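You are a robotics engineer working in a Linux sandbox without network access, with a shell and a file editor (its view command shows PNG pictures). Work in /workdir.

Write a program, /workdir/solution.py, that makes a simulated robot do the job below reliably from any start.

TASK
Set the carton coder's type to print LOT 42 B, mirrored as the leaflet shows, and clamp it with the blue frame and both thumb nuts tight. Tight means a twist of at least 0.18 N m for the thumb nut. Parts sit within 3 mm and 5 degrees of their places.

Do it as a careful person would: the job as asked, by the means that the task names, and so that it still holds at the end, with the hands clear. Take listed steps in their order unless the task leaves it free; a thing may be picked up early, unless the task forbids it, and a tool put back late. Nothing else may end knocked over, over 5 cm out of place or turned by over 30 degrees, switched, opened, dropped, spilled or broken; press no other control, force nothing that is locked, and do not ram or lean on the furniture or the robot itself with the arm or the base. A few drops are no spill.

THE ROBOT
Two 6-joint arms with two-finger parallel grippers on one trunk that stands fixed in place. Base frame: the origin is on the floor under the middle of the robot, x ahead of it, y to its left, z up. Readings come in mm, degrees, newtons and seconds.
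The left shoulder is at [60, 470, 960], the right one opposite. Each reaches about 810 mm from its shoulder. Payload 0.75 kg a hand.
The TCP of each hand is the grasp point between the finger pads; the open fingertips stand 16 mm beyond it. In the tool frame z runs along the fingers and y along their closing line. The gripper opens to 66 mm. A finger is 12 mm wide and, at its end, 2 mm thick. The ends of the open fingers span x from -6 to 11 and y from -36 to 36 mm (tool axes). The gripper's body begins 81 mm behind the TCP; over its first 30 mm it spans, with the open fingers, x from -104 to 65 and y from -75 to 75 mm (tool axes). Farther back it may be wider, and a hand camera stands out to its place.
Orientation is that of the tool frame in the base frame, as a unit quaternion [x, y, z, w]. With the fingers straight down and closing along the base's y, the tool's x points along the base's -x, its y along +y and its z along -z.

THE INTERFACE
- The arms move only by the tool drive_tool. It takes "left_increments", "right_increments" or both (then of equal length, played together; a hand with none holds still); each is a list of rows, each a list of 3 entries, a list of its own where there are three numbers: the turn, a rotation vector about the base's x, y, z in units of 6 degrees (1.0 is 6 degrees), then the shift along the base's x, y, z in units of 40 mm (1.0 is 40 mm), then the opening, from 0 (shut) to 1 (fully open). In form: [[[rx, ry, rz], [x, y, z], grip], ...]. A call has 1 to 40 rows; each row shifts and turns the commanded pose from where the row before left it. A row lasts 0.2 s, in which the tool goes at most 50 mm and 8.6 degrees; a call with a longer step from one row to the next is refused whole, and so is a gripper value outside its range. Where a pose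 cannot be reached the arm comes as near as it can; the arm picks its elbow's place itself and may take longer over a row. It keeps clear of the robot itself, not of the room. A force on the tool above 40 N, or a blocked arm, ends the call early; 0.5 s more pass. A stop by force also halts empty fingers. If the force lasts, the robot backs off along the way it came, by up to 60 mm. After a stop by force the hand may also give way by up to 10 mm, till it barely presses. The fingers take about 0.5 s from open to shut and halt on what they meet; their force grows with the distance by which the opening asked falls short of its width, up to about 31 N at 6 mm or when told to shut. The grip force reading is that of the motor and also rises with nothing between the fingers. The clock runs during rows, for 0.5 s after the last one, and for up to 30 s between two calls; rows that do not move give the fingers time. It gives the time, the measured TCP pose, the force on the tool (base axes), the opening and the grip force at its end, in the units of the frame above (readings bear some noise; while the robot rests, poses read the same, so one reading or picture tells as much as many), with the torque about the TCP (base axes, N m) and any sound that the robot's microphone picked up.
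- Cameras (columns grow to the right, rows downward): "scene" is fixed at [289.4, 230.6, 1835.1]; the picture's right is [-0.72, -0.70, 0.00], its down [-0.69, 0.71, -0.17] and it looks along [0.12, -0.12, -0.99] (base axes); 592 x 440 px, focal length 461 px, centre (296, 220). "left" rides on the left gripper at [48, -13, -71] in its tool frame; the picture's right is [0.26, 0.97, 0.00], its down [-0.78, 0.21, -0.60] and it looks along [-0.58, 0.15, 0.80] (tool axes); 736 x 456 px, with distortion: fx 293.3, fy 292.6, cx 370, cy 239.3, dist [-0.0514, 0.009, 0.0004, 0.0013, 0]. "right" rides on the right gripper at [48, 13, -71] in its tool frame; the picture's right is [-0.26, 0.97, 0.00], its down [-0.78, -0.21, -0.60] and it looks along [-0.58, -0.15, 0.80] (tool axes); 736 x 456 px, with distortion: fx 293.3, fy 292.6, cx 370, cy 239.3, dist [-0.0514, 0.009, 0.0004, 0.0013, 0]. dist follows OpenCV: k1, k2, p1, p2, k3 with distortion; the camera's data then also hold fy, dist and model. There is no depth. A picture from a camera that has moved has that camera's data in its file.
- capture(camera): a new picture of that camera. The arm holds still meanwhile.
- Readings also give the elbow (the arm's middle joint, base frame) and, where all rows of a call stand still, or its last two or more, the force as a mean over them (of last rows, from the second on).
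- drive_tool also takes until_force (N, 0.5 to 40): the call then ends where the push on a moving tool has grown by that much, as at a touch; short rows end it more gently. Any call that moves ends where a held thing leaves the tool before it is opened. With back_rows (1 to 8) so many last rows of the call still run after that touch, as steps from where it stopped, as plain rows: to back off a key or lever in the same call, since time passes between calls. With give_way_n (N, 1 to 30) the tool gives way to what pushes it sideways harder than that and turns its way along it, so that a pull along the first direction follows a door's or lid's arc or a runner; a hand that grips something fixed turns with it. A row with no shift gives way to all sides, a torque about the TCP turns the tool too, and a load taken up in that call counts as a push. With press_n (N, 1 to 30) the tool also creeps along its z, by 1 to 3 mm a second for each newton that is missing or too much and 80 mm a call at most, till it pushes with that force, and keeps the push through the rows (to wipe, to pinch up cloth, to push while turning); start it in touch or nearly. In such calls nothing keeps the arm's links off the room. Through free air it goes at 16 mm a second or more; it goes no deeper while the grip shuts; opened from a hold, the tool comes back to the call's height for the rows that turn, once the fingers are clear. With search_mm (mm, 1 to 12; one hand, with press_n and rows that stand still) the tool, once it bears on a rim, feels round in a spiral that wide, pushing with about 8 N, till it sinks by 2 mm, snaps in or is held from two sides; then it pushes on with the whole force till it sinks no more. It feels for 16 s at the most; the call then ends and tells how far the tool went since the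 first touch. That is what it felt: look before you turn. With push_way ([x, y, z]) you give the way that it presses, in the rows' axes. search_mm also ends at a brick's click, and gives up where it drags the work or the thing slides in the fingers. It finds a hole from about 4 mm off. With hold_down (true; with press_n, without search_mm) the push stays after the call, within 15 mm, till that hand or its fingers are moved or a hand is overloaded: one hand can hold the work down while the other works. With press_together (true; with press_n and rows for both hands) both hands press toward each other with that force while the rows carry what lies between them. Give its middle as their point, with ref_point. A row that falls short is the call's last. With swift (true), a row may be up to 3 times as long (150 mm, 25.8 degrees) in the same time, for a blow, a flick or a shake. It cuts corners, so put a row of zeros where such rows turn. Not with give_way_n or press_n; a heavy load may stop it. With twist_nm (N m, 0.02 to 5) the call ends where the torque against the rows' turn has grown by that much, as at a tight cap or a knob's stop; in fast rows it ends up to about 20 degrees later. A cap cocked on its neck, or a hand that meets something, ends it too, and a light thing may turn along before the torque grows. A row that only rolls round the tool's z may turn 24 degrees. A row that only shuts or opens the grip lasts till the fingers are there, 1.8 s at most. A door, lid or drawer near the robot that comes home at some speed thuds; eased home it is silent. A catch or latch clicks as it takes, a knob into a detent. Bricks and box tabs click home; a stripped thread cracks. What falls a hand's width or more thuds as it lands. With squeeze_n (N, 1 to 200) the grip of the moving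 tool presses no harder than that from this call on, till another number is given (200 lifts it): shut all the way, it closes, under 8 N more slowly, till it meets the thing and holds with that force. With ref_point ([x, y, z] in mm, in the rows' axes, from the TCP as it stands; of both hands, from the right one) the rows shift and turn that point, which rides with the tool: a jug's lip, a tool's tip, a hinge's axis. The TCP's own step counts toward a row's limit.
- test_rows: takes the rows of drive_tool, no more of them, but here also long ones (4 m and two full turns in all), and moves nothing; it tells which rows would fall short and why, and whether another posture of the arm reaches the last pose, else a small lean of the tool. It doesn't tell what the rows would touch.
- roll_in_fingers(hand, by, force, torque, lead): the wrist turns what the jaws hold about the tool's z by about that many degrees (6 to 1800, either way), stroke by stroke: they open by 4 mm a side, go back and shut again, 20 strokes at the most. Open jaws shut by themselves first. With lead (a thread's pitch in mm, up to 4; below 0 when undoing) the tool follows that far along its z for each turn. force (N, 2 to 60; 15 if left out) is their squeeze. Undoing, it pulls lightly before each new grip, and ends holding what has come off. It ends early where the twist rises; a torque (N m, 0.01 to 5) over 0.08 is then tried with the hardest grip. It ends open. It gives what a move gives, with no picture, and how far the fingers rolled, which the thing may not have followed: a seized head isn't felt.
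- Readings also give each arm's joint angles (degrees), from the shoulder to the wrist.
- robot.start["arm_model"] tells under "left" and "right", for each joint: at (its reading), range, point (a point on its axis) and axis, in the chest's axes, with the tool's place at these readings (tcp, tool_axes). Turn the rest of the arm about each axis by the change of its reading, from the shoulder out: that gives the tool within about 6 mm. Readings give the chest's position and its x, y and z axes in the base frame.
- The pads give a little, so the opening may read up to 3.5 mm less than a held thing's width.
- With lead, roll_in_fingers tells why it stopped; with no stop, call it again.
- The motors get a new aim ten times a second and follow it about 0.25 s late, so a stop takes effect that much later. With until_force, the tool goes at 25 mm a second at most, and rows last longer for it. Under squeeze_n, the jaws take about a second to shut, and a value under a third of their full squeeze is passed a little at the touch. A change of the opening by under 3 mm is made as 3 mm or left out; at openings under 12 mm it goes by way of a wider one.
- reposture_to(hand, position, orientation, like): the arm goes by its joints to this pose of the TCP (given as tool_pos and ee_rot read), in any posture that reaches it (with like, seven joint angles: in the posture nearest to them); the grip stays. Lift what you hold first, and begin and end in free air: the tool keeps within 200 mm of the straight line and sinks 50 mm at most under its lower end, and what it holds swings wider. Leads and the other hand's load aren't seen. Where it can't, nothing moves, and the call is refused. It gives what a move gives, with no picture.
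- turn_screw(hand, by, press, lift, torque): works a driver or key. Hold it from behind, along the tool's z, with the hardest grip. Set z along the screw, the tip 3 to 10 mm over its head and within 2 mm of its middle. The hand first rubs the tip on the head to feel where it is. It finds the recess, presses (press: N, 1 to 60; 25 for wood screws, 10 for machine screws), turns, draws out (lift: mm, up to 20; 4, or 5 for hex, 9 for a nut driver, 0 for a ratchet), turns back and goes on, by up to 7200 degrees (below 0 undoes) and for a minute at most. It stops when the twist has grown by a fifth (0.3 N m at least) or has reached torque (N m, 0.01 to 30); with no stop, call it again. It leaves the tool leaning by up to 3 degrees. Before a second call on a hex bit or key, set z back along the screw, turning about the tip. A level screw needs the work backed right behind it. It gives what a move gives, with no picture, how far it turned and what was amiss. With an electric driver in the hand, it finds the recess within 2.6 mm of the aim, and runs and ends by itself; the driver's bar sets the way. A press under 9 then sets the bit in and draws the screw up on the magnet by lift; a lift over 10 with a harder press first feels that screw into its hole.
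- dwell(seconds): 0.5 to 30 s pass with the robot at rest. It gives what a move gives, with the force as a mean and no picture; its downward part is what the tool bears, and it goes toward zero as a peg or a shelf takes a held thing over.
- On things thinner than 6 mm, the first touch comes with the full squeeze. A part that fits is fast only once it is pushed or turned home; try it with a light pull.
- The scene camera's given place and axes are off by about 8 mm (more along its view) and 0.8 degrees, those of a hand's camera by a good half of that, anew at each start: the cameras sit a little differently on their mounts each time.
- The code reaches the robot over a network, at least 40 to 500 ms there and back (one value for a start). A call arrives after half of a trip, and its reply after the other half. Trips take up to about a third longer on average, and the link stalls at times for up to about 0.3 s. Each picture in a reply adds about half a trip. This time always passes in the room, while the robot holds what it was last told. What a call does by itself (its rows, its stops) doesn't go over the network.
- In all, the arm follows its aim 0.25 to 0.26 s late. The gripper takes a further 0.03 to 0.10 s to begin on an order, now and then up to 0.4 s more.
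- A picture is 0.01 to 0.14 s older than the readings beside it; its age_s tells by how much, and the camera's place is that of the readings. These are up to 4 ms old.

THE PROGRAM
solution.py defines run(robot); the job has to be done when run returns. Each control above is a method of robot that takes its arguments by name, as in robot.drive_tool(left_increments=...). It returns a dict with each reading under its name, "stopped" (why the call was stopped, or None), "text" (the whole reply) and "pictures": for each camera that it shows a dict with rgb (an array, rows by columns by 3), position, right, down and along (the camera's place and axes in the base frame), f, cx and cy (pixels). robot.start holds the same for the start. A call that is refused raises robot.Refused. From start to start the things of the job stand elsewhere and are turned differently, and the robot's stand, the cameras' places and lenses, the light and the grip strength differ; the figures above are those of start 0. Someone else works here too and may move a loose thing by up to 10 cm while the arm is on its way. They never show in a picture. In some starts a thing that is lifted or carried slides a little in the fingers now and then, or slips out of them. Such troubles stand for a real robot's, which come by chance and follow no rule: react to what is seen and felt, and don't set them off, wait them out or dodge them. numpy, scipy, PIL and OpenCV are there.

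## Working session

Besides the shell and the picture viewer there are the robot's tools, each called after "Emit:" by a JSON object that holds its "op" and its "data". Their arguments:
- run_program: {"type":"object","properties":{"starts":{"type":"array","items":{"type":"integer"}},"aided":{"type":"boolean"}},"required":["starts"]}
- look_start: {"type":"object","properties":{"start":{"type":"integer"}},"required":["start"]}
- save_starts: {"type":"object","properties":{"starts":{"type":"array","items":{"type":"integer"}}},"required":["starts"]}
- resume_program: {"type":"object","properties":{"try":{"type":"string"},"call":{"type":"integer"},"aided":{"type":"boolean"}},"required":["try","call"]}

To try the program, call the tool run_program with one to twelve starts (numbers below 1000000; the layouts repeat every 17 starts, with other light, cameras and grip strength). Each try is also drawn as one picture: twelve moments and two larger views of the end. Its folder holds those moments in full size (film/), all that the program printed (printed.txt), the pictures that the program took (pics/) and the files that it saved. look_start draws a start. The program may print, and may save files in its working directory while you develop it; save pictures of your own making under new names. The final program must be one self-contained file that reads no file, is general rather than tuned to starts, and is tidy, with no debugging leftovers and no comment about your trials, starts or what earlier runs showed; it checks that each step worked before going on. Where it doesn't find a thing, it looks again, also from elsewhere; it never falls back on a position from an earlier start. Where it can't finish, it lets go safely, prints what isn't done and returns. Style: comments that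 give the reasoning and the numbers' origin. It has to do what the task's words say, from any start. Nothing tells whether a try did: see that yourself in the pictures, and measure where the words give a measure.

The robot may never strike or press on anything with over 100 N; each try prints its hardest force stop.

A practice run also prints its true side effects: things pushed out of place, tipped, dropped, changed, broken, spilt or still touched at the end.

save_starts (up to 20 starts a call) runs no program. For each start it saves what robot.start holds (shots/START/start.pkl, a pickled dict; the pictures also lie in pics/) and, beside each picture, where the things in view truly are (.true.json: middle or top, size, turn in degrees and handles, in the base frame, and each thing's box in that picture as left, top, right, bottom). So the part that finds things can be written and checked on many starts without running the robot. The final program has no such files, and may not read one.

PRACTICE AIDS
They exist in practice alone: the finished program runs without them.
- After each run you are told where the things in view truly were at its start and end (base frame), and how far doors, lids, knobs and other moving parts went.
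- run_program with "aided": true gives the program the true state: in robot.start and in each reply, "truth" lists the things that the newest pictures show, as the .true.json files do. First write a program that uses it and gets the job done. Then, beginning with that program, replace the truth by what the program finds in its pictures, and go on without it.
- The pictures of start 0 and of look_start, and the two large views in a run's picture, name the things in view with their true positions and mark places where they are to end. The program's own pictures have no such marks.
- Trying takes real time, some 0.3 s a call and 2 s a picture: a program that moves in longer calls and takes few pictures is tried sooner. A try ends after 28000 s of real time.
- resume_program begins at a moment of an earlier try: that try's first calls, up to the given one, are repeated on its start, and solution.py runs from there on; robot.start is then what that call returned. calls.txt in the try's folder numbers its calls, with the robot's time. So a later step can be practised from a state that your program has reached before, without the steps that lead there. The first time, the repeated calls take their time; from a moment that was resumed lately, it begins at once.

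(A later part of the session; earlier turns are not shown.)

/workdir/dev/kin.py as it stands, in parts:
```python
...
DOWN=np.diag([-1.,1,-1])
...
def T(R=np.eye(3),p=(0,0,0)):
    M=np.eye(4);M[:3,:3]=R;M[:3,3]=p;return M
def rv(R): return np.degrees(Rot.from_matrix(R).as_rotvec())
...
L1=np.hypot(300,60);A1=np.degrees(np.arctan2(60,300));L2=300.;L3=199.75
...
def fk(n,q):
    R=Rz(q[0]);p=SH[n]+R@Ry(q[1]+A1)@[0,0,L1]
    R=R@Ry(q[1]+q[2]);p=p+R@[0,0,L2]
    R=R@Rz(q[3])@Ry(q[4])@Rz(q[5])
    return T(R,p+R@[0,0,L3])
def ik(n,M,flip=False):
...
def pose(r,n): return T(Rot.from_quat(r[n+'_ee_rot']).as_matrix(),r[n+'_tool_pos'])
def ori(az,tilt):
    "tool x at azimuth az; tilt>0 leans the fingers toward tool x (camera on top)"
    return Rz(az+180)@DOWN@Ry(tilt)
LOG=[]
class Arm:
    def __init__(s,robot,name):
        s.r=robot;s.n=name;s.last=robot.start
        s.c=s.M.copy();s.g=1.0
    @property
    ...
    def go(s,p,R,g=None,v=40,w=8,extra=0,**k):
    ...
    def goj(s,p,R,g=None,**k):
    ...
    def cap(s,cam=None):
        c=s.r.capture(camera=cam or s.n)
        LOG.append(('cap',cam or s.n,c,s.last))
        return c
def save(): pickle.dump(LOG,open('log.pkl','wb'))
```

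View /workdir/tmp/a.png

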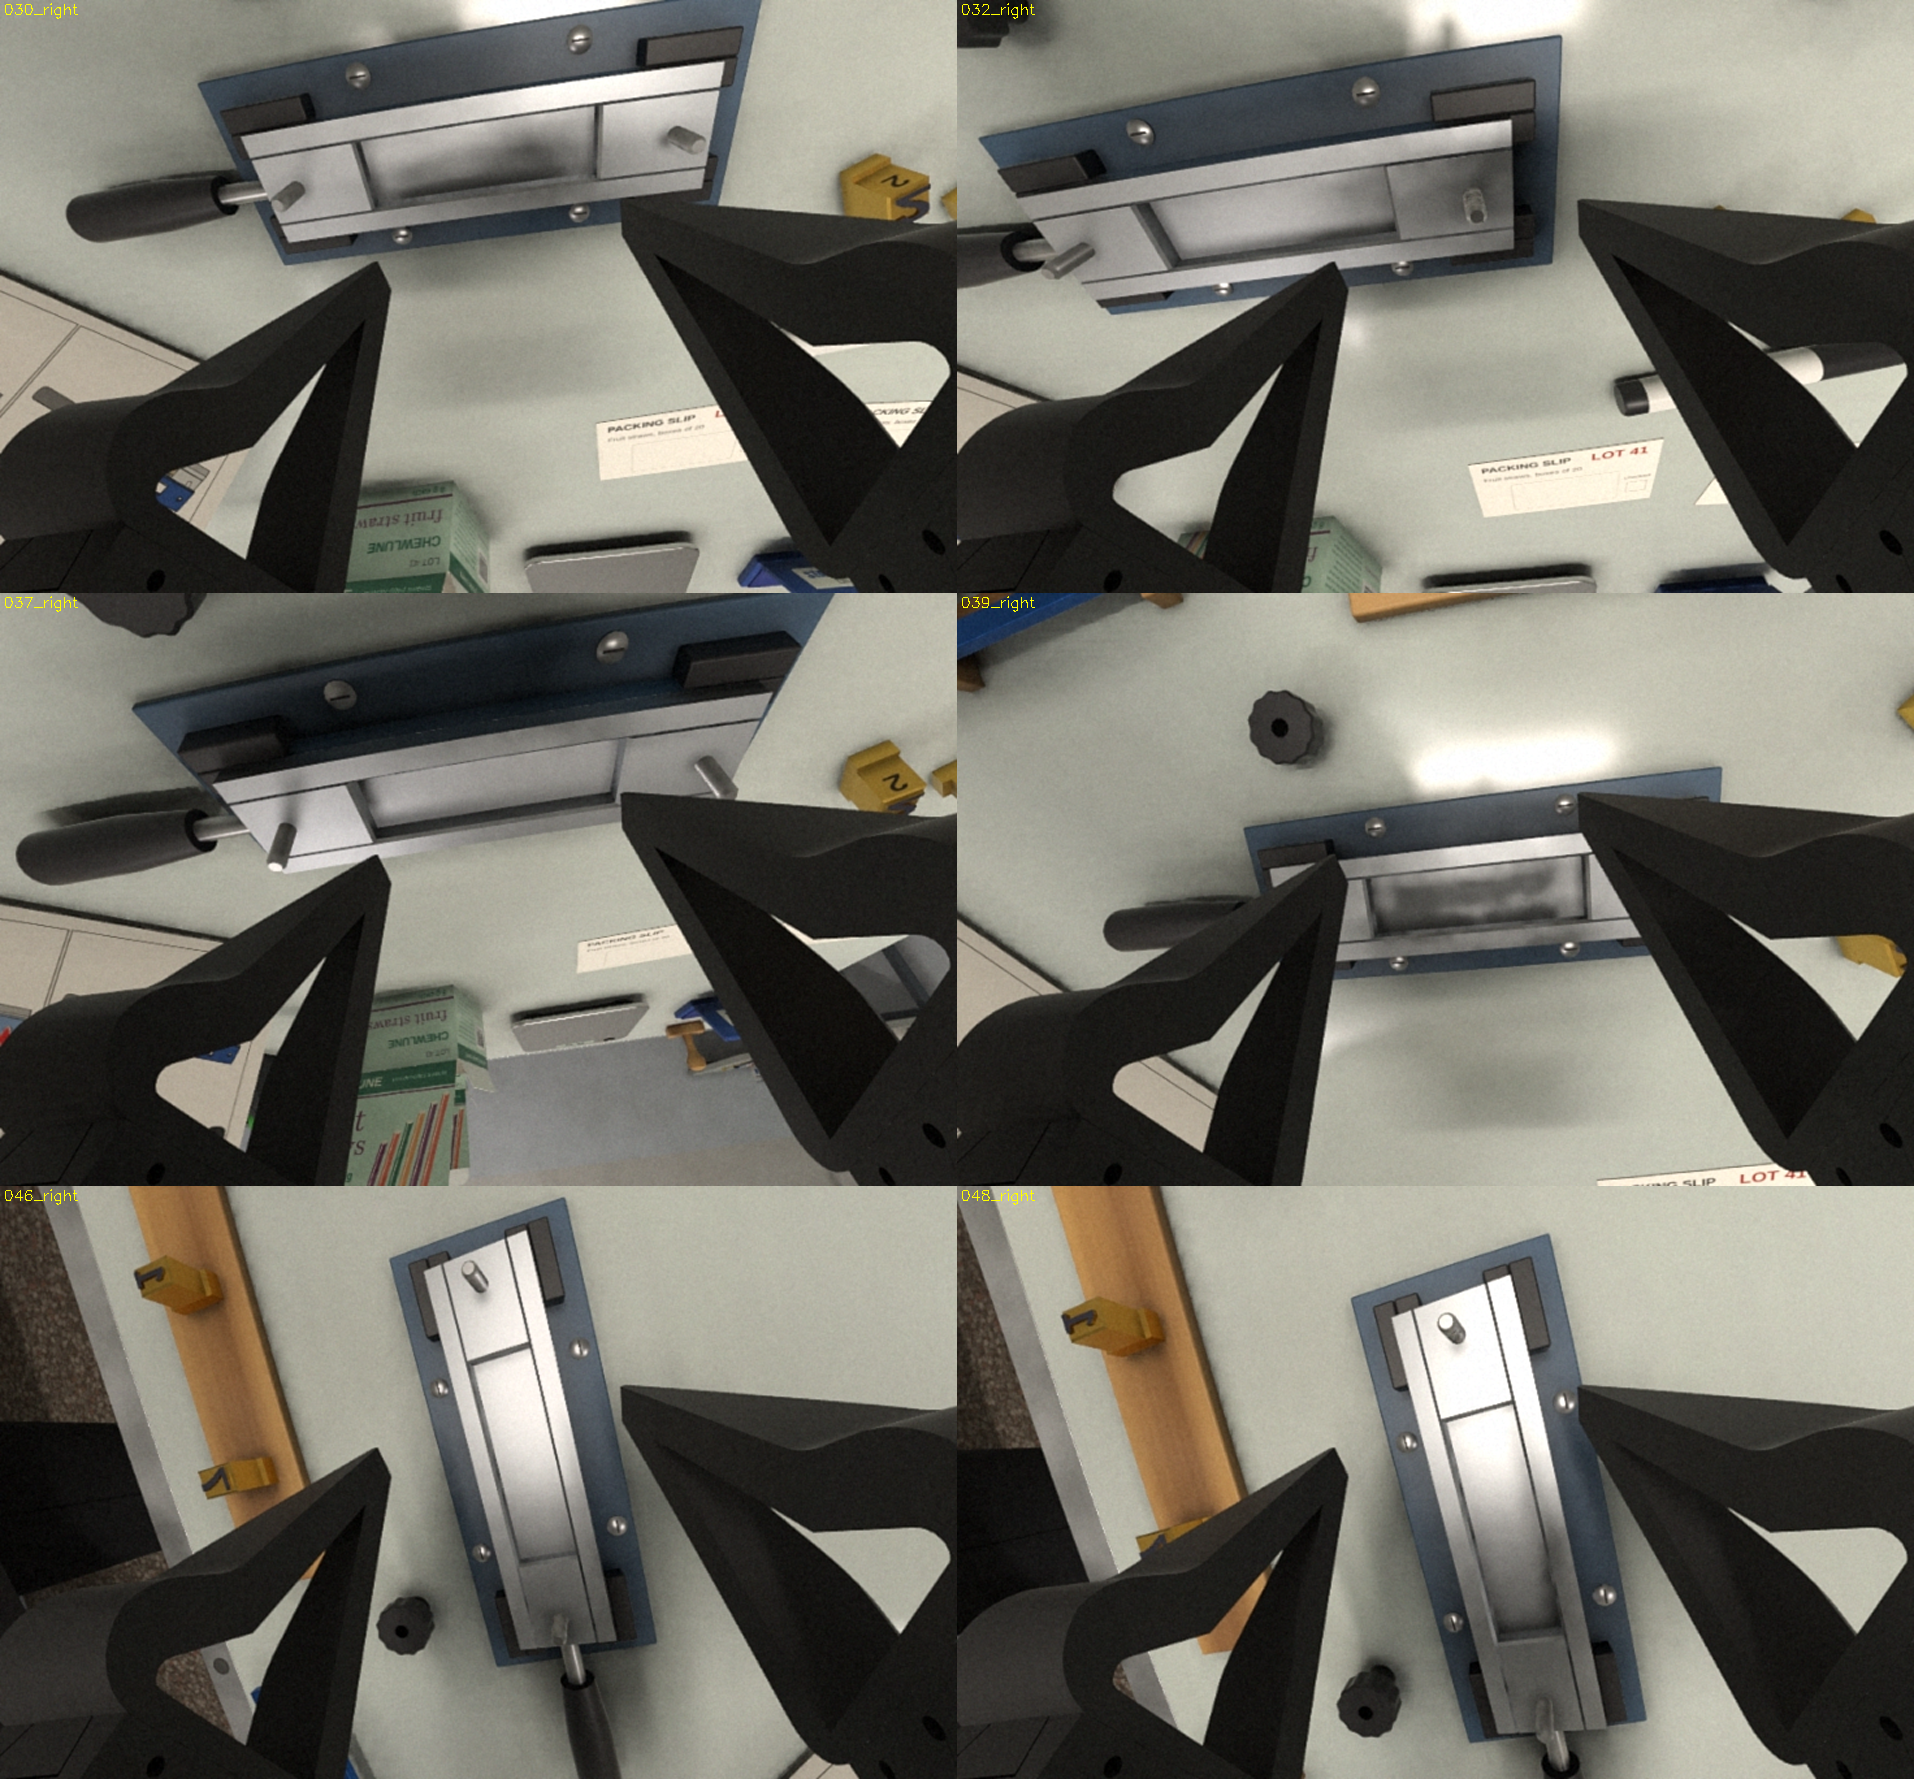

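View /workdir/tmp/b.png

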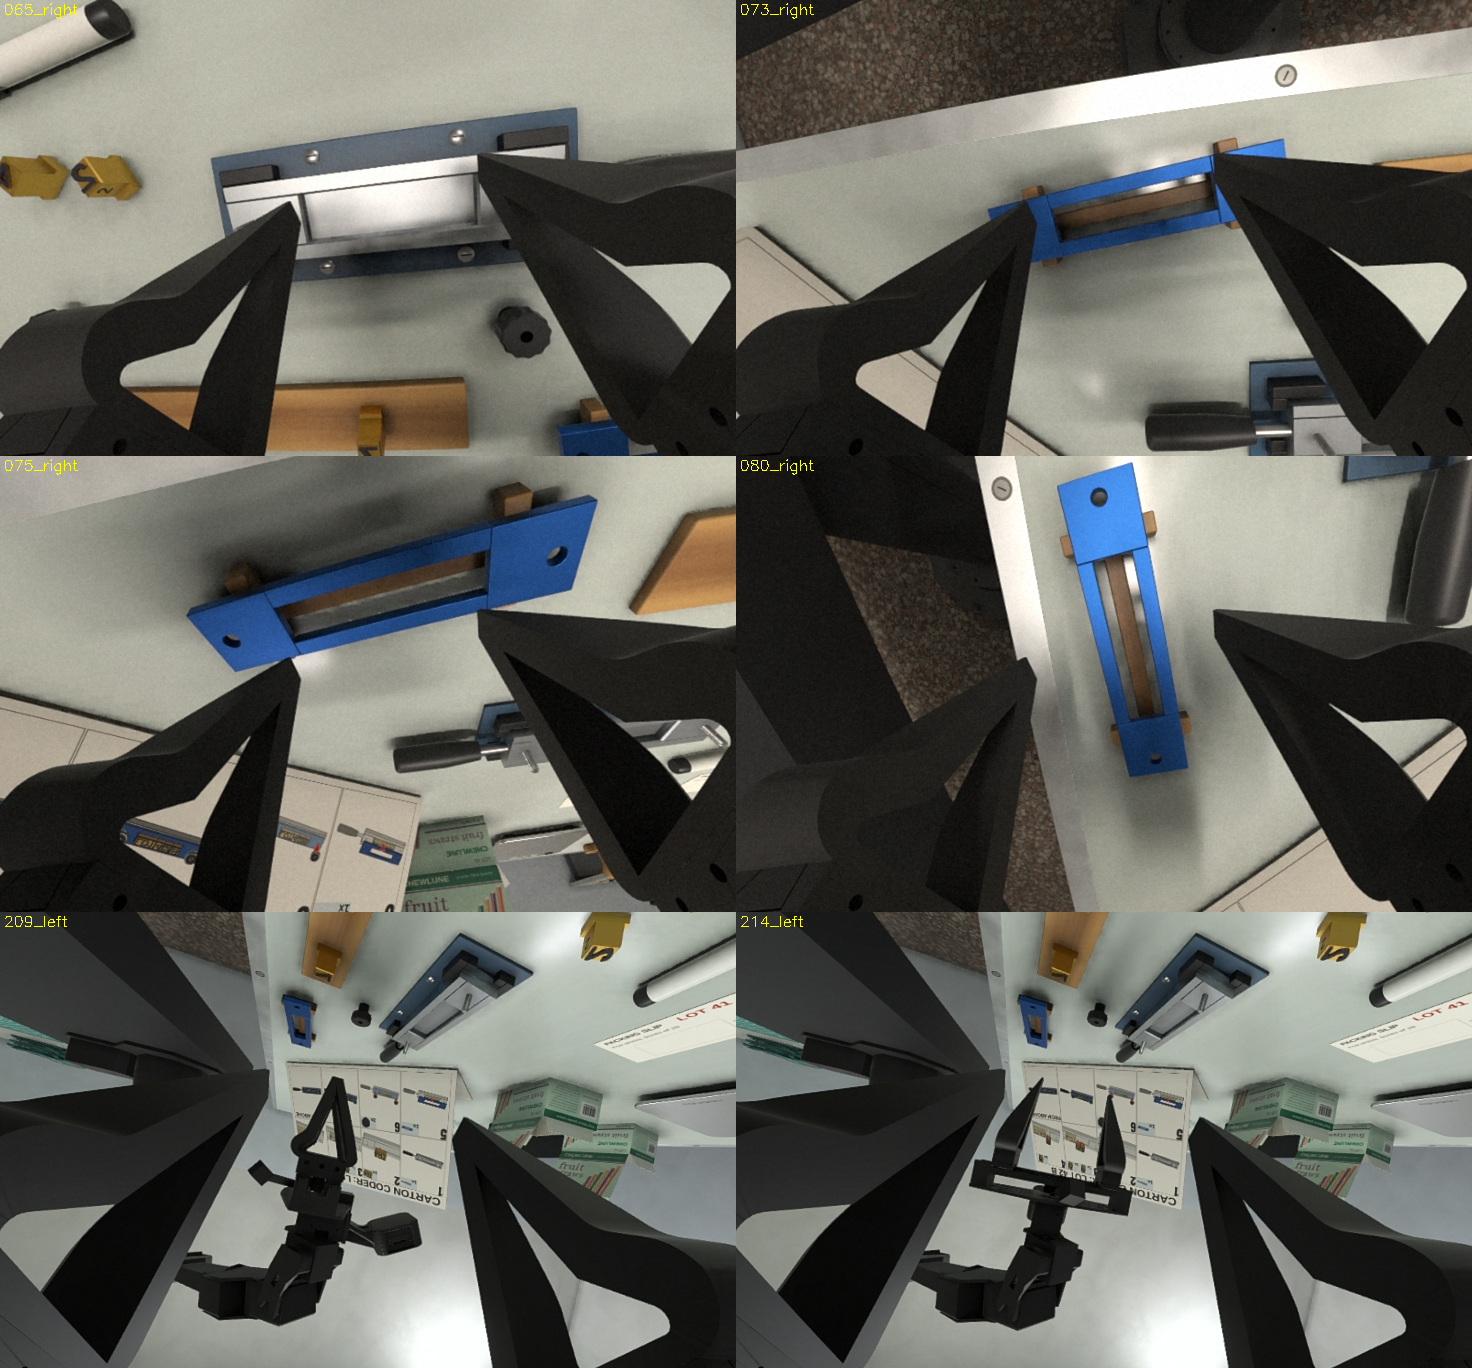

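```bash
cd /workdir; python3 -c "import matplotlib; print(matplotlib.__version__)"; fc-list 2>/dev/null | head; find / -name "*.ttf" 2>/dev/null | head -5; cat > tmp/fr.py <<'E'
import sys;sys.path.insert(0,'dev')
from kin import *
np.set_printoptions(suppress=True,precision=2,linewidth=160)
L=pickle.load(open('runs/004_start3/log.pkl','rb'))
prev=None
G=[e for e in L if e[0]=='go' and e[1]=='right']
for i,e in enumerate(L):
    r=e[3] if e[0]=='go' else e[2]
    h=[(t['centre'],t['tilt'],t['foot_top_z']) for t in r.get('truth',[]) if t['name']=='type holder']
    if h and h!=prev: print(i,h,e[3]['right_tool_pos']);prev=h
# exact link lengths from joint readings
from scipy.optimize import least_squares
import kin
def res(x):
    kin.L1,kin.A1,kin.L2,kin.L3=x[:4];o=[]
    for e in G:
        q=np.array(e[3]['right_joint angles'])[[0,1,3,4,5,6]]
        o+=list(fk('right',q)[:3,3]+[0,0,x[4]]-e[3]['right_tool_pos'])
    return o
s=least_squares(res,[L1,A1,L2,L3,0]);print(s.x,np.std(s.fun),np.abs(s.fun).max());res(s.x)
qp=None
for e in G[38:75]:
    qc=ik('right',e[2]);q=ik('right',pose(e[3],'right'))
    qj=np.array(e[3]['right_joint angles'])[[0,1,3,4,5,6]]
    M=fk('right',q);J=np.array([np.r_[(fk('right',q+np.eye(6)[j]*1e-3)-M)[:3,3]/1e3,np.radians(rv(fk('right',q+np.eye(6)[j]*1e-3)[:3,:3]@M[:3,:3].T))]/np.radians(1e-3) for j in range(6)])
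    tau=-J@np.r_[e[3]['right_ft_force'],e[3]['right_wrist_torque']]
    if qp is not None: print('dq',q-qp,'e',qc-q,'tau',tau)
    qp=q
print(L[-1][2].keys())
E
python3 tmp/fr.py
```

```text
0 [([482.0, -179.0, 772.0], 0, [754.0, 790.0])] [331.6, -301.2, 1030.3]
29 [([481.0, -179.0, 775.0], 6, [754.0, 795.0])] [505.7, -192.0, 808.4]
31 [([481.0, -179.0, 774.0], 6, [754.0, 795.0])] [475.5, -134.1, 817.6]
[305.81  11.24 299.94 199.84   0.29] 0.3019852436681866 0.890704263835346
dq [ 0.05  0.64 -1.29 -0.26  0.6   0.2 ] e [-0.12 -0.35  0.81  2.03 -2.31 -1.7 ] tau [-0.64 -0.55 -2.62  0.1  -1.97  0.01]
dq [-0.    0.73 -1.2   0.05  0.5  -0.04] e [-0.31 -0.53  0.97  1.91 -2.29 -1.64] tau [-0.89 -1.13 -3.09  0.1  -2.2   0.05]
dq [-0.01  0.5  -0.75 -0.05  0.27  0.01] e [-0.49 -0.46  0.66  1.89 -2.01 -1.64] tau [-0.96 -1.09 -3.19  0.09 -2.32  0.05]
dq [ 0.01  0.19 -0.62 -0.07  0.43  0.  ] e [-0.56 -0.47  0.92  1.93 -2.26 -1.63] tau [-1.07 -1.18 -3.24  0.08 -2.33  0.05]
dq [-0.05  0.27 -0.56  0.11  0.31 -0.08] e [-0.58 -0.55  1.12  1.8  -2.39 -1.55] tau [-0.3  -0.95 -3.16  0.28 -2.35  0.04]
dq [-0.01  0.02 -0.09 -0.01  0.06  0.01] e [-0.63 -0.38  0.84  1.79 -2.27 -1.55] tau [-1.11 -0.55 -2.78 -0.02 -2.22  0.03]
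dq [-0.07  0.19 -0.41 -0.21  0.32  0.18] e [-0.62 -0.38  0.88  1.97 -2.4  -1.72] tau [-0.65 -0.59 -2.83  0.14 -2.24  0.02]
dq [-0.01 -0.    0.01  0.06 -0.11 -0.13] e [-0.42 -0.95  1.97  1.98 -2.84 -1.61] tau [-0.14  0.49  0.41 -0.06  0.07  0.08]
dq [ 0.01 -0.02  0.81 -0.05 -0.69  0.04] e [-0.24 -1.5   2.23  2.1  -2.69 -1.67] tau [0.99 1.07 2.19 0.04 1.44 0.09]
dq [-0.01  0.05  1.14  0.03 -0.51  0.05] e [-0.04 -2.09  2.14  2.14 -2.71 -1.74] tau [ 0.54 -0.1   2.42 -0.05  2.08  0.08]
dq [-0.04 -0.29  0.99  0.07 -0.44 -0.17] e [ 0.19 -2.35  2.18  2.13 -2.8  -1.58] tau [1.14 0.17 2.99 0.11 2.47 0.12]
dq [ 0.26 -0.83  1.59 -0.   -0.96  0.09] e [ 0.12 -2.05  1.59  2.19 -2.35 -1.67] tau [1.17 0.19 2.97 0.14 2.4  0.14]
dq [ 0.22 -0.49  0.9   0.03 -0.43 -0.01] e [ 0.1  -2.08  1.68  2.23 -2.42 -1.66] tau [0.72 0.25 3.06 0.01 2.39 0.13]
dq [-0.01 -0.13  0.15  0.01 -0.02 -0.01] e [ 0.17 -2.12  1.85  2.24 -2.56 -1.64] tau [1.02 0.17 3.05 0.07 2.46 0.09]
dq [ 0.13 -0.27  0.59  0.04 -0.35  0.  ] e [ 0.11 -2.02  1.58  2.22 -2.38 -1.65] tau [ 1.16 -0.25  2.68  0.18  2.32  0.12]
dq [ 0.13 -0.07  0.08 -0.03 -0.04  0.13] e [ 0.05 -2.12  1.82  2.27 -2.5  -1.78] tau [ 0.85 -0.38  2.55  0.08  2.25  0.12]
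dq [ 0.09 -0.35  0.47  0.   -0.14  0.05] e [ 0.03 -1.93  1.67  2.29 -2.52 -1.82] tau [ 0.45 -0.42  2.75 -0.02  2.37  0.12]
dq [ 0.03  0.05 -1.99 -0.04  1.26 -0.05] e [-0.59 -0.43  0.71  2.14 -2.29 -1.78] tau [-0.74 -1.3  -2.85  0.19 -1.87  0.06]
dq [-0.02  0.41 -1.14  0.01  0.45  0.41] e [-0.32 -0.43  1.07  1.95 -2.48 -1.75] tau [-1.21 -1.03 -3.05  0.02 -2.18  0.05]
dq [ 0.01  0.42 -0.7  -0.24  0.19  0.52] e [-0.08 -0.43  0.98  2.02 -2.4  -1.83] tau [-0.7  -1.12 -3.21  0.19 -2.28  0.06]
dq [ 0.13  0.38 -0.87 -0.13  0.42  0.32] e [ 0.04 -0.39  1.03  1.98 -2.55 -1.72] tau [-0.69 -0.93 -2.99  0.17 -2.18  0.08]
dq [ 0.1   0.28 -0.48 -0.07  0.16  0.18] e [ 0.03 -0.53  1.24  1.99 -2.61 -1.75] tau [ 0.15 -0.55 -2.68  0.38 -2.05  0.07]
dq [ 0.07  0.2  -0.34 -0.05  0.11  0.13] e [ 0.04 -0.58  1.31  1.98 -2.63 -1.73] tau [-0.24 -0.77 -2.74  0.24 -2.01  0.08]
dq [ 0.16  0.14 -0.24 -0.06  0.05  0.21] e [-0.03 -0.57  1.27  1.99 -2.58 -1.79] tau [ 0.   -0.69 -2.99  0.34 -2.25  0.1 ]
dq [ 0.04  0.16 -0.29  0.12  0.02  0.01] e [ 0.01 -0.59  1.28  1.81 -2.5  -1.66] tau [-0.87 -0.66 -2.75  0.03 -2.12  0.03]
dq [ 0.04  0.1  -0.23 -0.17  0.09  0.14] e [-0.27 -1.13  2.34  2.15 -2.88 -2.24] tau [ 0.2   1.25  1.19 -0.13  0.47 -0.06]
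dq [-0.01 -0.11  0.89  0.09 -0.4  -0.22] e [-0.51 -1.44  2.27  2.24 -2.76 -2.45] tau [-0.16  0.53  1.65 -0.24  1.14 -0.06]
dq [-0.13  0.01  1.11  0.11 -0.31 -0.57] e [-0.63 -1.87  1.95  2.3  -2.71 -2.32] tau [ 0.14  0.46  2.84 -0.22  2.19 -0.02]
dq [-0.16 -0.02  0.85  0.24 -0.39 -0.37] e [-0.72 -2.26  1.88  2.23 -2.58 -2.39] tau [ 0.41 -0.01  2.76 -0.2   2.3  -0.07]
dq [-0.3  -0.58  0.93  0.07 -0.37 -0.52] e [-0.68 -2.09  1.71  2.33 -2.46 -2.31] tau [ 0.27  0.09  2.83 -0.26  2.28 -0.06]
dq [-0.33 -0.16  0.27  0.18  0.12 -0.34] e [-0.6  -2.33  2.19  2.31 -2.82 -2.41] tau [-0.04 -0.61  2.6  -0.24  2.37 -0.03]
dq [-0.02 -0.27  0.52  0.11 -0.34 -0.24] e [-0.67 -2.19  1.92  2.26 -2.56 -2.31] tau [ 0.58  0.22  3.03 -0.16  2.4  -0.03]
dq [-0.15 -0.24  0.31  0.03 -0.04 -0.01] e [-0.61 -2.08  1.86  2.29 -2.6  -2.45] tau [ 0.18  0.14  2.86 -0.27  2.26 -0.05]
dq [-0.01 -0.2   0.32  0.05 -0.09 -0.22] e [-0.69 -2.01  1.78  2.29 -2.59 -2.37] tau [ 0.36  0.17  2.96 -0.22  2.32 -0.03]
dq [-0.1  -0.11  0.21  0.03 -0.09  0.02] e [-0.67 -2.02  1.81  2.32 -2.58 -2.54] tau [ 0.56 -0.07  2.79 -0.16  2.31 -0.06]
dq [ 0.01 -0.05 -1.29 -0.22  0.45  0.46] e [ 0.09 -0.79  0.86  2.03 -2.31 -1.69] tau [-0.6  -1.6  -2.6   0.18 -1.52  0.06]
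dict_keys(['stopped', 'text', 'taken', 'truth', 'pictures'])Traceback (most recent call last):
  File "<string>", line 1, in <module>
    import matplotlib; print(matplotlib.__version__)
    ^^^^^^^^^^^^^^^^^
ModuleNotFoundError: No module named 'matplotlib'
```

```bash
cd /workdir; sed -i 's/^L1=np.hypot.*/L1=305.85;A1=11.25;L2=300.;L3=199.8/; s/959.9\]/960.0]/g; s/s.c=s.M.copy();s.g=1.0/s.c=T(DOWN,s.M[:3,3]);s.g=1.0/' dev/kin.py
cat > solution.py <<'E'
import sys;sys.path.insert(0,'/workdir/dev')
from kin import *
def run(robot):
    L=Arm(robot,'left');R=Arm(robot,'right')
    print(robot.test_rows(right_increments=[[[0,0,0],[0,0,0],1]])['text'])
    print(robot.test_rows(right_increments=[[[0,0,0],[20,0,0],1]])['text'])
    R.goj([330,-300,1030],DOWN)
    R.goj([400,-200,950],DOWN)
    h=np.array([489,-131,0.])
    for az,t,off in [(180,0,(0,0,900)),(180,0,(30,0,840)),(180,0,(40,60,835)),(180,0,(45,-60,835)),(180,-25,(10,0,840)),(180,20,(10,0,840)),(130,10,(0,0,845)),(82,0,(0,0,850)),(82,30,(0,0,850)),(82,30,(0,10,835)),(82,0,(0,0,900)),(-130,0,(0,0,880)),(-98,0,(0,0,840)),(-98,0,(0,30,835)),(-50,0,(0,0,845)),(0,0,(-20,0,845)),(0,30,(-40,0,845)),(0,30,(0,0,900))]:
        if R.goj(h+off,ori(az,t)): R.go(h+off,ori(az,t));R.cap()
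    # friction test
    p=np.array([495,-85,850.]);Ro=ori(82,25)
    R.goj(p+[-50,-50,40],Ro);R.goj(p,Ro)
    q=ik('right',T(Ro,p))
    def setq(q,tag,cap=False):
        M=fk('right',q);R.go(M[:3,3],M[:3,:3]);a=R.last;R.go(M[:3,3],M[:3,:3]);LOG.append(('fr',tag,q.copy(),a,R.last))
        if cap: R.cap()
    for j in range(6):
        st=[0.05,0.05,0.08,0.15,0.1,0.2][j]
        for sg in (1,-1):
            q[j]+=sg*(2.2 if sg>0 else 2.6);setq(q,j,True)
            for k in range(9):
                q[j]+=sg*st;setq(q,j,k%3==2)
        q[j]+=0.4
    R.goj([300,-350,1000],DOWN)
    L.goj([400,300,1000],DOWN)
    tr={'b':(458,53),'2':(547,26),'4':(563,80),'lot':(434,210),'n':(465,105),'1':(370,-2),'a':(386,112)}
    for k,(x,y) in tr.items():
        for az,t in [(140,-25),(90,-20),(30,10),(-20,25),(190,-20),(250,10),(290,25),(140,0)]:
            if k in '1a' and az not in (90,290):continue
            Ro=ori(az,t);d=Ro@np.array([-0.4,0.1,0.9]);p=np.array([x,y,770])+d*(58/d[2])
            if L.goj(p,Ro): L.go(p,Ro);L.cap();LOG.append(('obj',k))
    save()
E
```

```text
(no output)
```

Emit:
{"op": "run_program", "data": {"starts": [3], "aided": true}}

```text
start 3: the program ran to its end; ended at 404 s after 458 calls; force stops 0; side effects: none; picture: runs/005_start3/film.png
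truly, at the start (base frame, mm): letter b type block middle [458.0, 53.0, 764.0], turned 38.0 degrees; figure two type block middle [547.0, 26.0, 764.0], turned -71.0 degrees; figure four type block middle [563.0, 80.0, 764.0], turned -143.0 degrees; word lot type block middle [434.0, 210.0, 764.0], turned 150.0 degrees; clamp frame middle [318.0, -279.0, 765.0], turned -91.0 degrees; thumb nut middle [465.0, 105.0, 762.0], turned 141.0 degrees; thumb nut middle [406.0, -188.0, 762.0], turned -30.0 degrees; leaflet middle [487.0, -500.0, 883.0], turned -143.0 degrees; rear open box tuck flap middle [684.0, -295.0, 922.0], turned to 62.0 degrees (shut 10.0, open 80.0); rear open box lid middle [703.0, -295.0, 866.0], turned to 115.0 degrees (shut 0.0, open 115.0); frame rest middle [318.0, -279.0, 756.0], turned -91.0 degrees; type holder middle [482.0, -179.0, 772.0], turned -98.0 degrees; figure seven type block middle [358.0, -92.0, 772.0], turned -98.0 degrees; rear open box left dust flap middle [777.0, -371.0, 828.0], turned to 112.0 degrees (shut 0.0, open 150.0); rear open box right dust flap middle [776.0, -218.0, 828.0], turned to 112.0 degrees (shut 0.0, open 150.0); empty sweet box middle [780.0, -295.0, 783.0], turned 90.0 degrees
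truly, at the end (base frame, mm): letter b type block middle [458.0, 53.0, 764.0], turned 38.0 degrees; figure two type block middle [547.0, 26.0, 764.0], turned -71.0 degrees; figure four type block middle [563.0, 80.0, 764.0], turned -143.0 degrees; word lot type block middle [434.0, 210.0, 764.0], turned 150.0 degrees; clamp frame middle [318.0, -279.0, 765.0], turned -91.0 degrees; thumb nut middle [465.0, 105.0, 762.0], turned 141.0 degrees; thumb nut middle [406.0, -188.0, 762.0], turned -30.0 degrees; letter a type block middle [386.0, 112.0, 772.0], turned -98.0 degrees; type board middle [372.0, 13.0, 754.0], turned -98.0 degrees; figure one type block middle [370.0, -2.0, 772.0], turned -98.0 degrees; figure seven type block middle [358.0, -92.0, 772.0], turned -98.0 degrees; marker cap middle [630.0, 103.0, 758.0], turned 0.0 degrees; frame rest middle [318.0, -279.0, 756.0], turned -91.0 degrees; marker pen middle [631.0, 51.0, 759.0], turned 0.0 degrees; leaflet middle [487.0, -500.0, 883.0], turned -143.0 degrees; type holder middle [482.0, -179.0, 772.0], turned -98.0 degrees
truly, parts that move: rear open box tuck flap turns from 10 (shut) to 80 (open) degrees: 62 at the start, 62 to 62 on the way, 62 at the end; rear open box lid turns from 0 (shut) to 115 (open) degrees: 115 at the start, 115 to 115 on the way, 115 at the end; rear open box left dust flap turns from 0 (shut) to 150 (open) degrees: 112 at the start, 112 to 112 on the way, 112 at the end; rear open box right dust flap turns from 0 (shut) to 150 (open) degrees: 112 at the start, 112 to 112 on the way, 112 at the end
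02.2] []
left go [466.  110.9 828. ] err [  0.2   6.5 -12.5] [1.3 1.3 1.3] None [7.4, -6.5, -3.5] 65.9 [45.0, 35.0, 0.0, 90.1, -18.9, 35.4, -140.4] []
left go [466.  110.9 828. ] err [  0.2   6.  -12.3] [1.3 1.  0.8] None [7.0, -7.4, -3.8] 65.9 [45.0, 34.9, 0.0, 90.3, -18.9, 35.1, -140.8] []
left go [411.3  87.2 828. ] err [-0.   8.4 -2.5] [1.  1.1 0.1] None [-4.5, 7.3, 2.0] 65.9 [53.5, 36.4, 0.0, 84.0, -21.8, 54.0, 75.5] []
left go [411.3  87.2 828. ] err [-0.   8.4 -2.5] [0.9 1.1 0.2] None [-5.2, 8.4, 1.5] 65.9 [53.6, 36.4, 0.0, 84.0, -21.9, 54.0, 75.7] []
left go [465.8  89.4 828. ] err [-2.2  5.4 -3.4] [ 1.1  0.8 -0.6] None [-9.4, 8.8, 1.5] 65.9 [39.6, 47.0, 0.0, 62.4, 9.9, 68.8, 105.6] []
left go [465.8  89.4 828. ] err [-2.   4.8 -3.6] [ 1.   0.9 -0.5] None [-10.4, 8.1, 0.6] 65.9 [39.6, 47.1, 0.0, 62.1, 10.0, 69.0, 105.7] []
left go [470.2 108.  828. ] err [ -2.8   2.9 -12.7] [ 1.3  1.2 -0.6] None [7.6, -5.3, -3.9] 65.9 [36.5, 36.7, 0.0, 87.0, 21.7, 39.0, 131.1] []
left go [470.2 108.  828. ] err [ -3.1   3.  -12.9] [ 1.3  1.2 -0.4] None [8.4, -7.1, -3.3] 65.9 [36.5, 36.7, 0.0, 87.1, 21.8, 38.8, 131.2] []
left go [441.1 116.6 828. ] err [-0.9  7.4 -3.5] [0.9 1.2 1. ] None [-8.5, 8.0, 1.1] 65.9 [42.2, 41.9, 0.0, 71.6, 0.2, 68.1, 3.1] []
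left go [441.1 116.6 828. ] err [-1.   7.5 -3.4] [0.9 1.2 0.5] None [-8.2, 7.2, 1.5] 65.9 [42.2, 41.9, 0.0, 71.5, 0.2, 68.3, 2.6] []
left go [361.8  53.9 828. ] err [  1.1   6.1 -11.1] [1.9 1.4 0.6] None [7.0, -8.2, -3.0] 65.9 [48.6, 33.8, 0.0, 90.5, 18.4, 44.2, -52.6] []
left go [361.8  53.9 828. ] err [  1.    5.9 -11.1] [1.9 1.4 0.6] None [6.6, -7.5, -2.9] 65.9 [48.6, 33.8, 0.0, 90.5, 18.5, 44.1, -52.6] []
left go [375.2   1.  828. ] err [ 0.9  8.7 -3.4] [0.9 0.5 0.1] None [-5.5, 7.3, 1.7] 65.9 [53.0, 36.4, 0.0, 85.6, 12.0, 35.7, 154.7] []
left go [375.2   1.  828. ] err [ 0.6  8.7 -3.7] [1.  0.6 0.1] None [-5.7, 7.7, 0.5] 65.9 [53.1, 36.5, 0.0, 85.5, 11.9, 35.7, 154.9] []
left go [377.8 167.9 828. ] err [-2.7  2.5 -6.1] [1.4 1.5 0.3] None [6.2, -5.6, -2.5] 65.9 [36.4, 23.5, 0.0, 108.4, 24.5, 40.6, -70.8] []
left go [377.8 167.9 828. ] err [-2.8  2.6 -6.1] [1.4 1.5 0.1] None [5.9, -5.6, -2.1] 65.9 [36.4, 23.5, 0.0, 108.4, 24.5, 40.6, -70.9] []
left go [391.2 115.  828. ] err [-0.5  7.9 -1.5] [ 0.6  0.6 -0.1] None [-3.3, 3.4, 1.5] 65.9 [41.6, 25.0, 0.0, 106.2, 24.1, 29.4, 132.5] []
left go [391.2 115.  828. ] err [-0.4  7.8 -1.4] [0.5 0.5 0. ] None [-2.7, 2.7, 1.4] 65.9 [41.6, 25.0, 0.0, 106.2, 24.1, 29.4, 132.6] []
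```

```bash
cd /workdir; head -4 runs/005_start3/printed.txt | cut -c1-500; cat > tmp/fr.py <<'E'
import sys;sys.path.insert(0,'dev')
from kin import *
np.set_printoptions(suppress=True,precision=2,linewidth=200)
L=pickle.load(open('runs/005_start3/log.pkl','rb'))
F=[e for e in L if e[0]=='fr']
def jac(n,q):
    M=fk(n,q);return np.array([np.r_[(fk(n,q+np.eye(6)[j]*1e-3)-M)[:3,3],rv(fk(n,q+np.eye(6)[j]*1e-3)[:3,:3]@M[:3,:3].T)]/1e-3 for j in range(6)]).T
for j in range(6):
    E=[e for e in F if e[1]==j]
    J=jac('right',E[0][2]);u=J[:3,j]
    qj=np.array([np.array(e[4]['right_joint angles'])[[0,1,3,4,5,6]] for e in E]);c=np.array([e[2][j] for e in E])
    print('J',j+1,'mm/deg',np.linalg.norm(u).round(2),'others range',np.ptp(qj,axis=0))
    print(' e read',c-qj[:,j])
    if j<5:
        for k in (3,4):
            P=np.array([e[k]['right_tool_pos'] for e in E]);x=P@u/(u@u)
            if k==3: o=np.mean(qj[:,j]-x)
            print(' e pos ',c-x-o)
E
python3 tmp/fr.py;  P=runs/005_start3/pics; python3 - <<'E'
import glob,cv2,numpy as np
F=sorted(glob.glob('/workdir/runs/005_start3/pics/*_left.png'))[1:]
ims=[cv2.imread(f)[90:290,270:470] for f in F]
ims=[cv2.resize(i,None,fx=1.2,fy=1.2,interpolation=cv2.INTER_CUBIC) for i in ims]
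for i,f in zip(ims,F): cv2.putText(i,f.split('/')[-1][:3],(3,14),0,0.5,(0,0,255),1)
while len(ims)%8: ims.append(ims[0]*0)
cv2.imwrite('/workdir/tmp/a.png',np.vstack([np.hstack(ims[i:i+8]) for i in range(0,len(ims),8)]))
E
```

```text
every row is in reach
right hand would fall short: row 1 (row 1: the arm is stretched; short by 671.0 mm and 0.0 degrees; no clear posture reaches the last pose from here)
right go [ 330. -300. 1030.] err [ 1.9 -1.2  0.4] [-0.7  1.1  0.1] None [6.6, 2.4, 1.8] 65.9 [31.8, -6.3, 0.0, 102.9, 0.0, 84.7, 31.7] []
right go [ 400. -200.  950.] err [-1.4 -5.4 -0.2] [-0.9  1.1  0. ] None [-5.8, -5.3, -0.9] 65.9 [38.0, 17.2, 0.0, 88.2, 0.0, 76.1, 37.9] []
J 1 mm/deg 10.14 others range [2.4 0.  0.  0.3 0.2 0.1]
 e read [ 0.15  0.2   0.25  0.3   0.35  0.4   0.35  0.3   0.25  0.3  -0.2  -0.25 -0.3  -0.35 -0.4  -0.35 -0.4  -0.35 -0.4  -0.35]
 e pos  [ 0.1   0.14  0.2   0.26  0.31  0.39  0.4   0.38  0.35  0.31 -0.23 -0.26 -0.31 -0.36 -0.4  -0.35 -0.39 -0.32 -0.37 -0.32]
 e pos  [ 0.09  0.14  0.21  0.26  0.31  0.39  0.39  0.38  0.35  0.31 -0.2  -0.26 -0.31 -0.36 -0.4  -0.34 -0.39 -0.32 -0.37 -0.32]
J 2 mm/deg 10.26 others range [0.  1.1 0.5 0.3 0.7 0.3]
 e read [ 0.33  0.38  0.33  0.38  0.43  0.38  0.23  0.28  0.23  0.28 -1.32 -1.37 -1.42 -1.47 -1.52 -1.47 -1.52 -1.57 -1.62 -1.67]
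 e pos  [ 0.62  0.51  0.55  0.49  0.54  0.38  0.18  0.23  0.2   0.27 -1.39 -1.42 -1.49 -1.54 -1.59 -1.61 -1.58 -1.63 -1.68 -1.74]
 e pos  [ 0.56  0.51  0.54  0.49  0.54  0.38  0.16  0.23  0.2   0.26 -1.37 -1.42 -1.49 -1.54 -1.59 -1.53 -1.58 -1.63 -1.68 -1.74]
J 3 mm/deg 7.81 others range [0.  0.1 2.9 0.3 0.9 0.2]
 e read [ 0.35  0.23  0.31  0.19 -0.13 -0.25 -0.17  0.01  0.09  0.17 -0.03 -0.11 -0.09 -0.07 -0.05 -0.13 -0.21 -0.29 -0.27 -0.35]
 e pos  [ 0.27  0.14  0.21  0.1   0.   -0.06  0.01 -0.    0.08  0.19 -0.04 -0.12 -0.14 -0.15 -0.23 -0.16 -0.23 -0.31 -0.27 -0.1 ]
 e pos  [ 0.15  0.13  0.21  0.1  -0.02 -0.07  0.01 -0.    0.08  0.19 -0.05 -0.12 -0.14 -0.15 -0.23 -0.15 -0.23 -0.31 -0.27 -0.09]
J 4 mm/deg 2.75 others range [0.  0.  0.2 3.5 0.7 0.2]
 e read [0.93 1.08 1.23 0.78 0.93 0.98 1.13 0.58 0.53 0.68 0.48 0.33 0.18 0.43 0.28 0.13 0.38 0.23 0.08 0.23]
 e pos  [0.78 0.91 1.03 0.83 0.98 0.94 1.06 0.45 0.55 0.67 0.16 0.4  0.25 0.52 0.39 0.21 0.53 0.39 0.21 0.32]
 e pos  [0.76 0.91 1.06 0.83 0.98 0.94 1.06 0.45 0.52 0.67 0.55 0.4  0.25 0.54 0.39 0.21 0.53 0.36 0.21 0.35]
J 5 mm/deg 3.49 others range [0.  0.  0.1 0.2 3.1 0.3]
 e read [-1.35 -1.25 -1.15 -1.05 -0.95 -1.25 -1.15 -1.05 -0.95 -1.05 -1.65 -1.75 -1.85 -1.95 -0.95 -1.05 -1.15 -1.25 -1.45 -1.55]
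 e pos  [-1.36 -1.31 -1.21 -1.11 -1.02 -1.22 -1.29 -1.19 -1.09 -1.13 -1.68 -1.65 -1.71 -1.81 -0.91 -0.98 -1.08 -1.18 -1.39 -1.49]
 e pos  [-1.41 -1.31 -1.21 -1.11 -1.02 -1.39 -1.29 -1.19 -1.09 -1.2  -1.66 -1.61 -1.71 -1.81 -0.88 -0.98 -1.08 -1.18 -1.39 -1.49]
J 6 mm/deg 0.0 others range [0.  0.  0.1 0.2 0.4 3.6]
 e read [-0.24 -0.04  0.06  0.26 -0.14  0.06  0.26 -0.14  0.06 -0.34 -0.84 -0.74 -0.94 -0.94 -0.84 -1.04 -1.04 -1.04 -1.04 -1.14]
```

View /workdir/tmp/a.png

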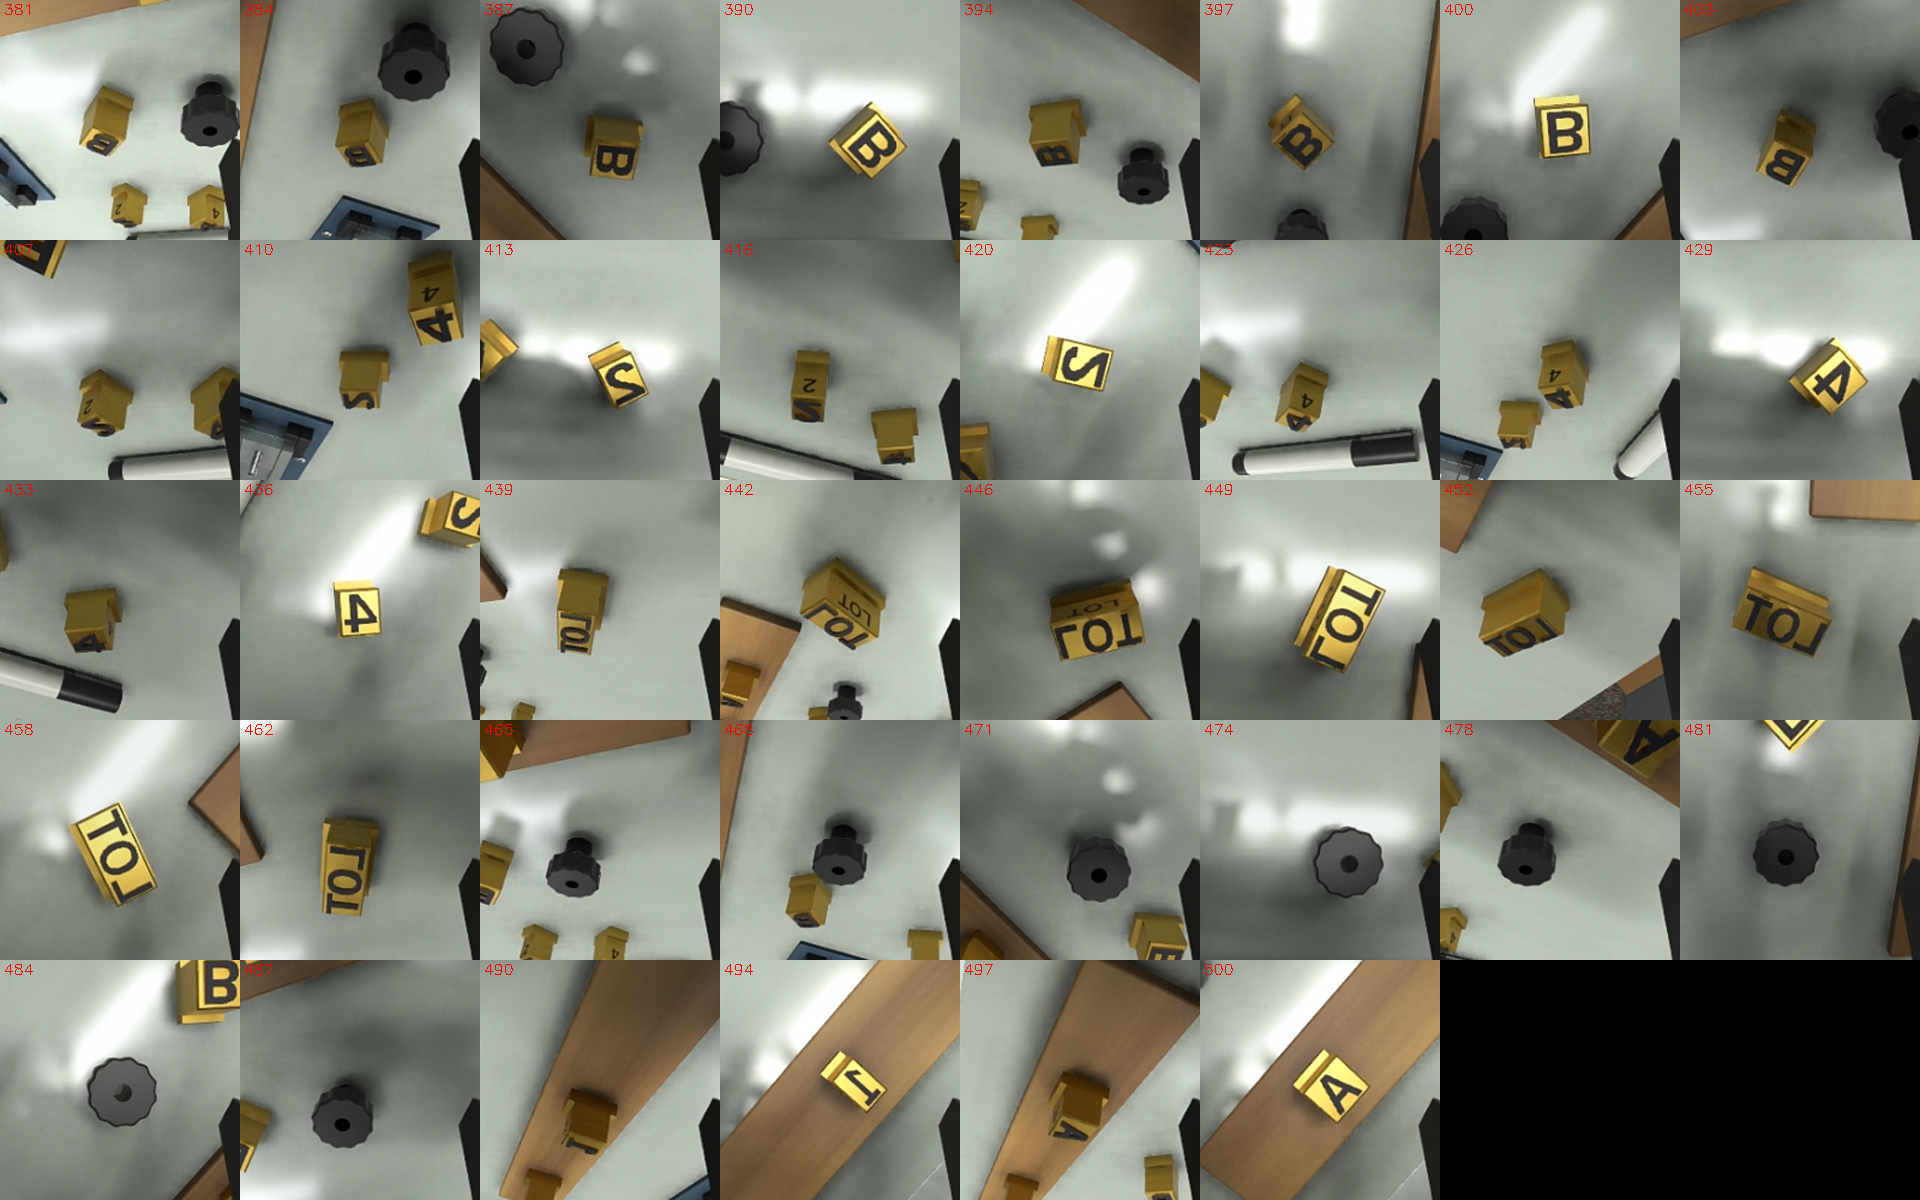

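```bash
cd /workdir; ls runs/005_start3/pics/*_right.png | head -20 | xargs -n1 basename | tr '\n' ' '; python3 - <<'E'
import glob,cv2,numpy as np
F=sorted(glob.glob('/workdir/runs/005_start3/pics/*_right.png'))[1:]
a=cv2.resize(cv2.imread(F[2])[0:240,0:640],None,fx=2.8,fy=2.8,interpolation=cv2.INTER_CUBIC)
b=cv2.resize(cv2.imread(F[3])[0:240,96:736],None,fx=2.8,fy=2.8,interpolation=cv2.INTER_CUBIC)
cv2.imwrite('/workdir/tmp/a.png',np.vstack([a,b]))
E
```

```text
000_right.png 008_right.png 011_right.png 014_right.png 018_right.png 021_right.png 025_right.png 028_right.png 031_right.png 035_right.png 039_right.png 042_right.png 045_right.png 049_right.png 052_right.png 056_right.png 059_right.png 065_right.png 073_right.png 081_right.png 
```

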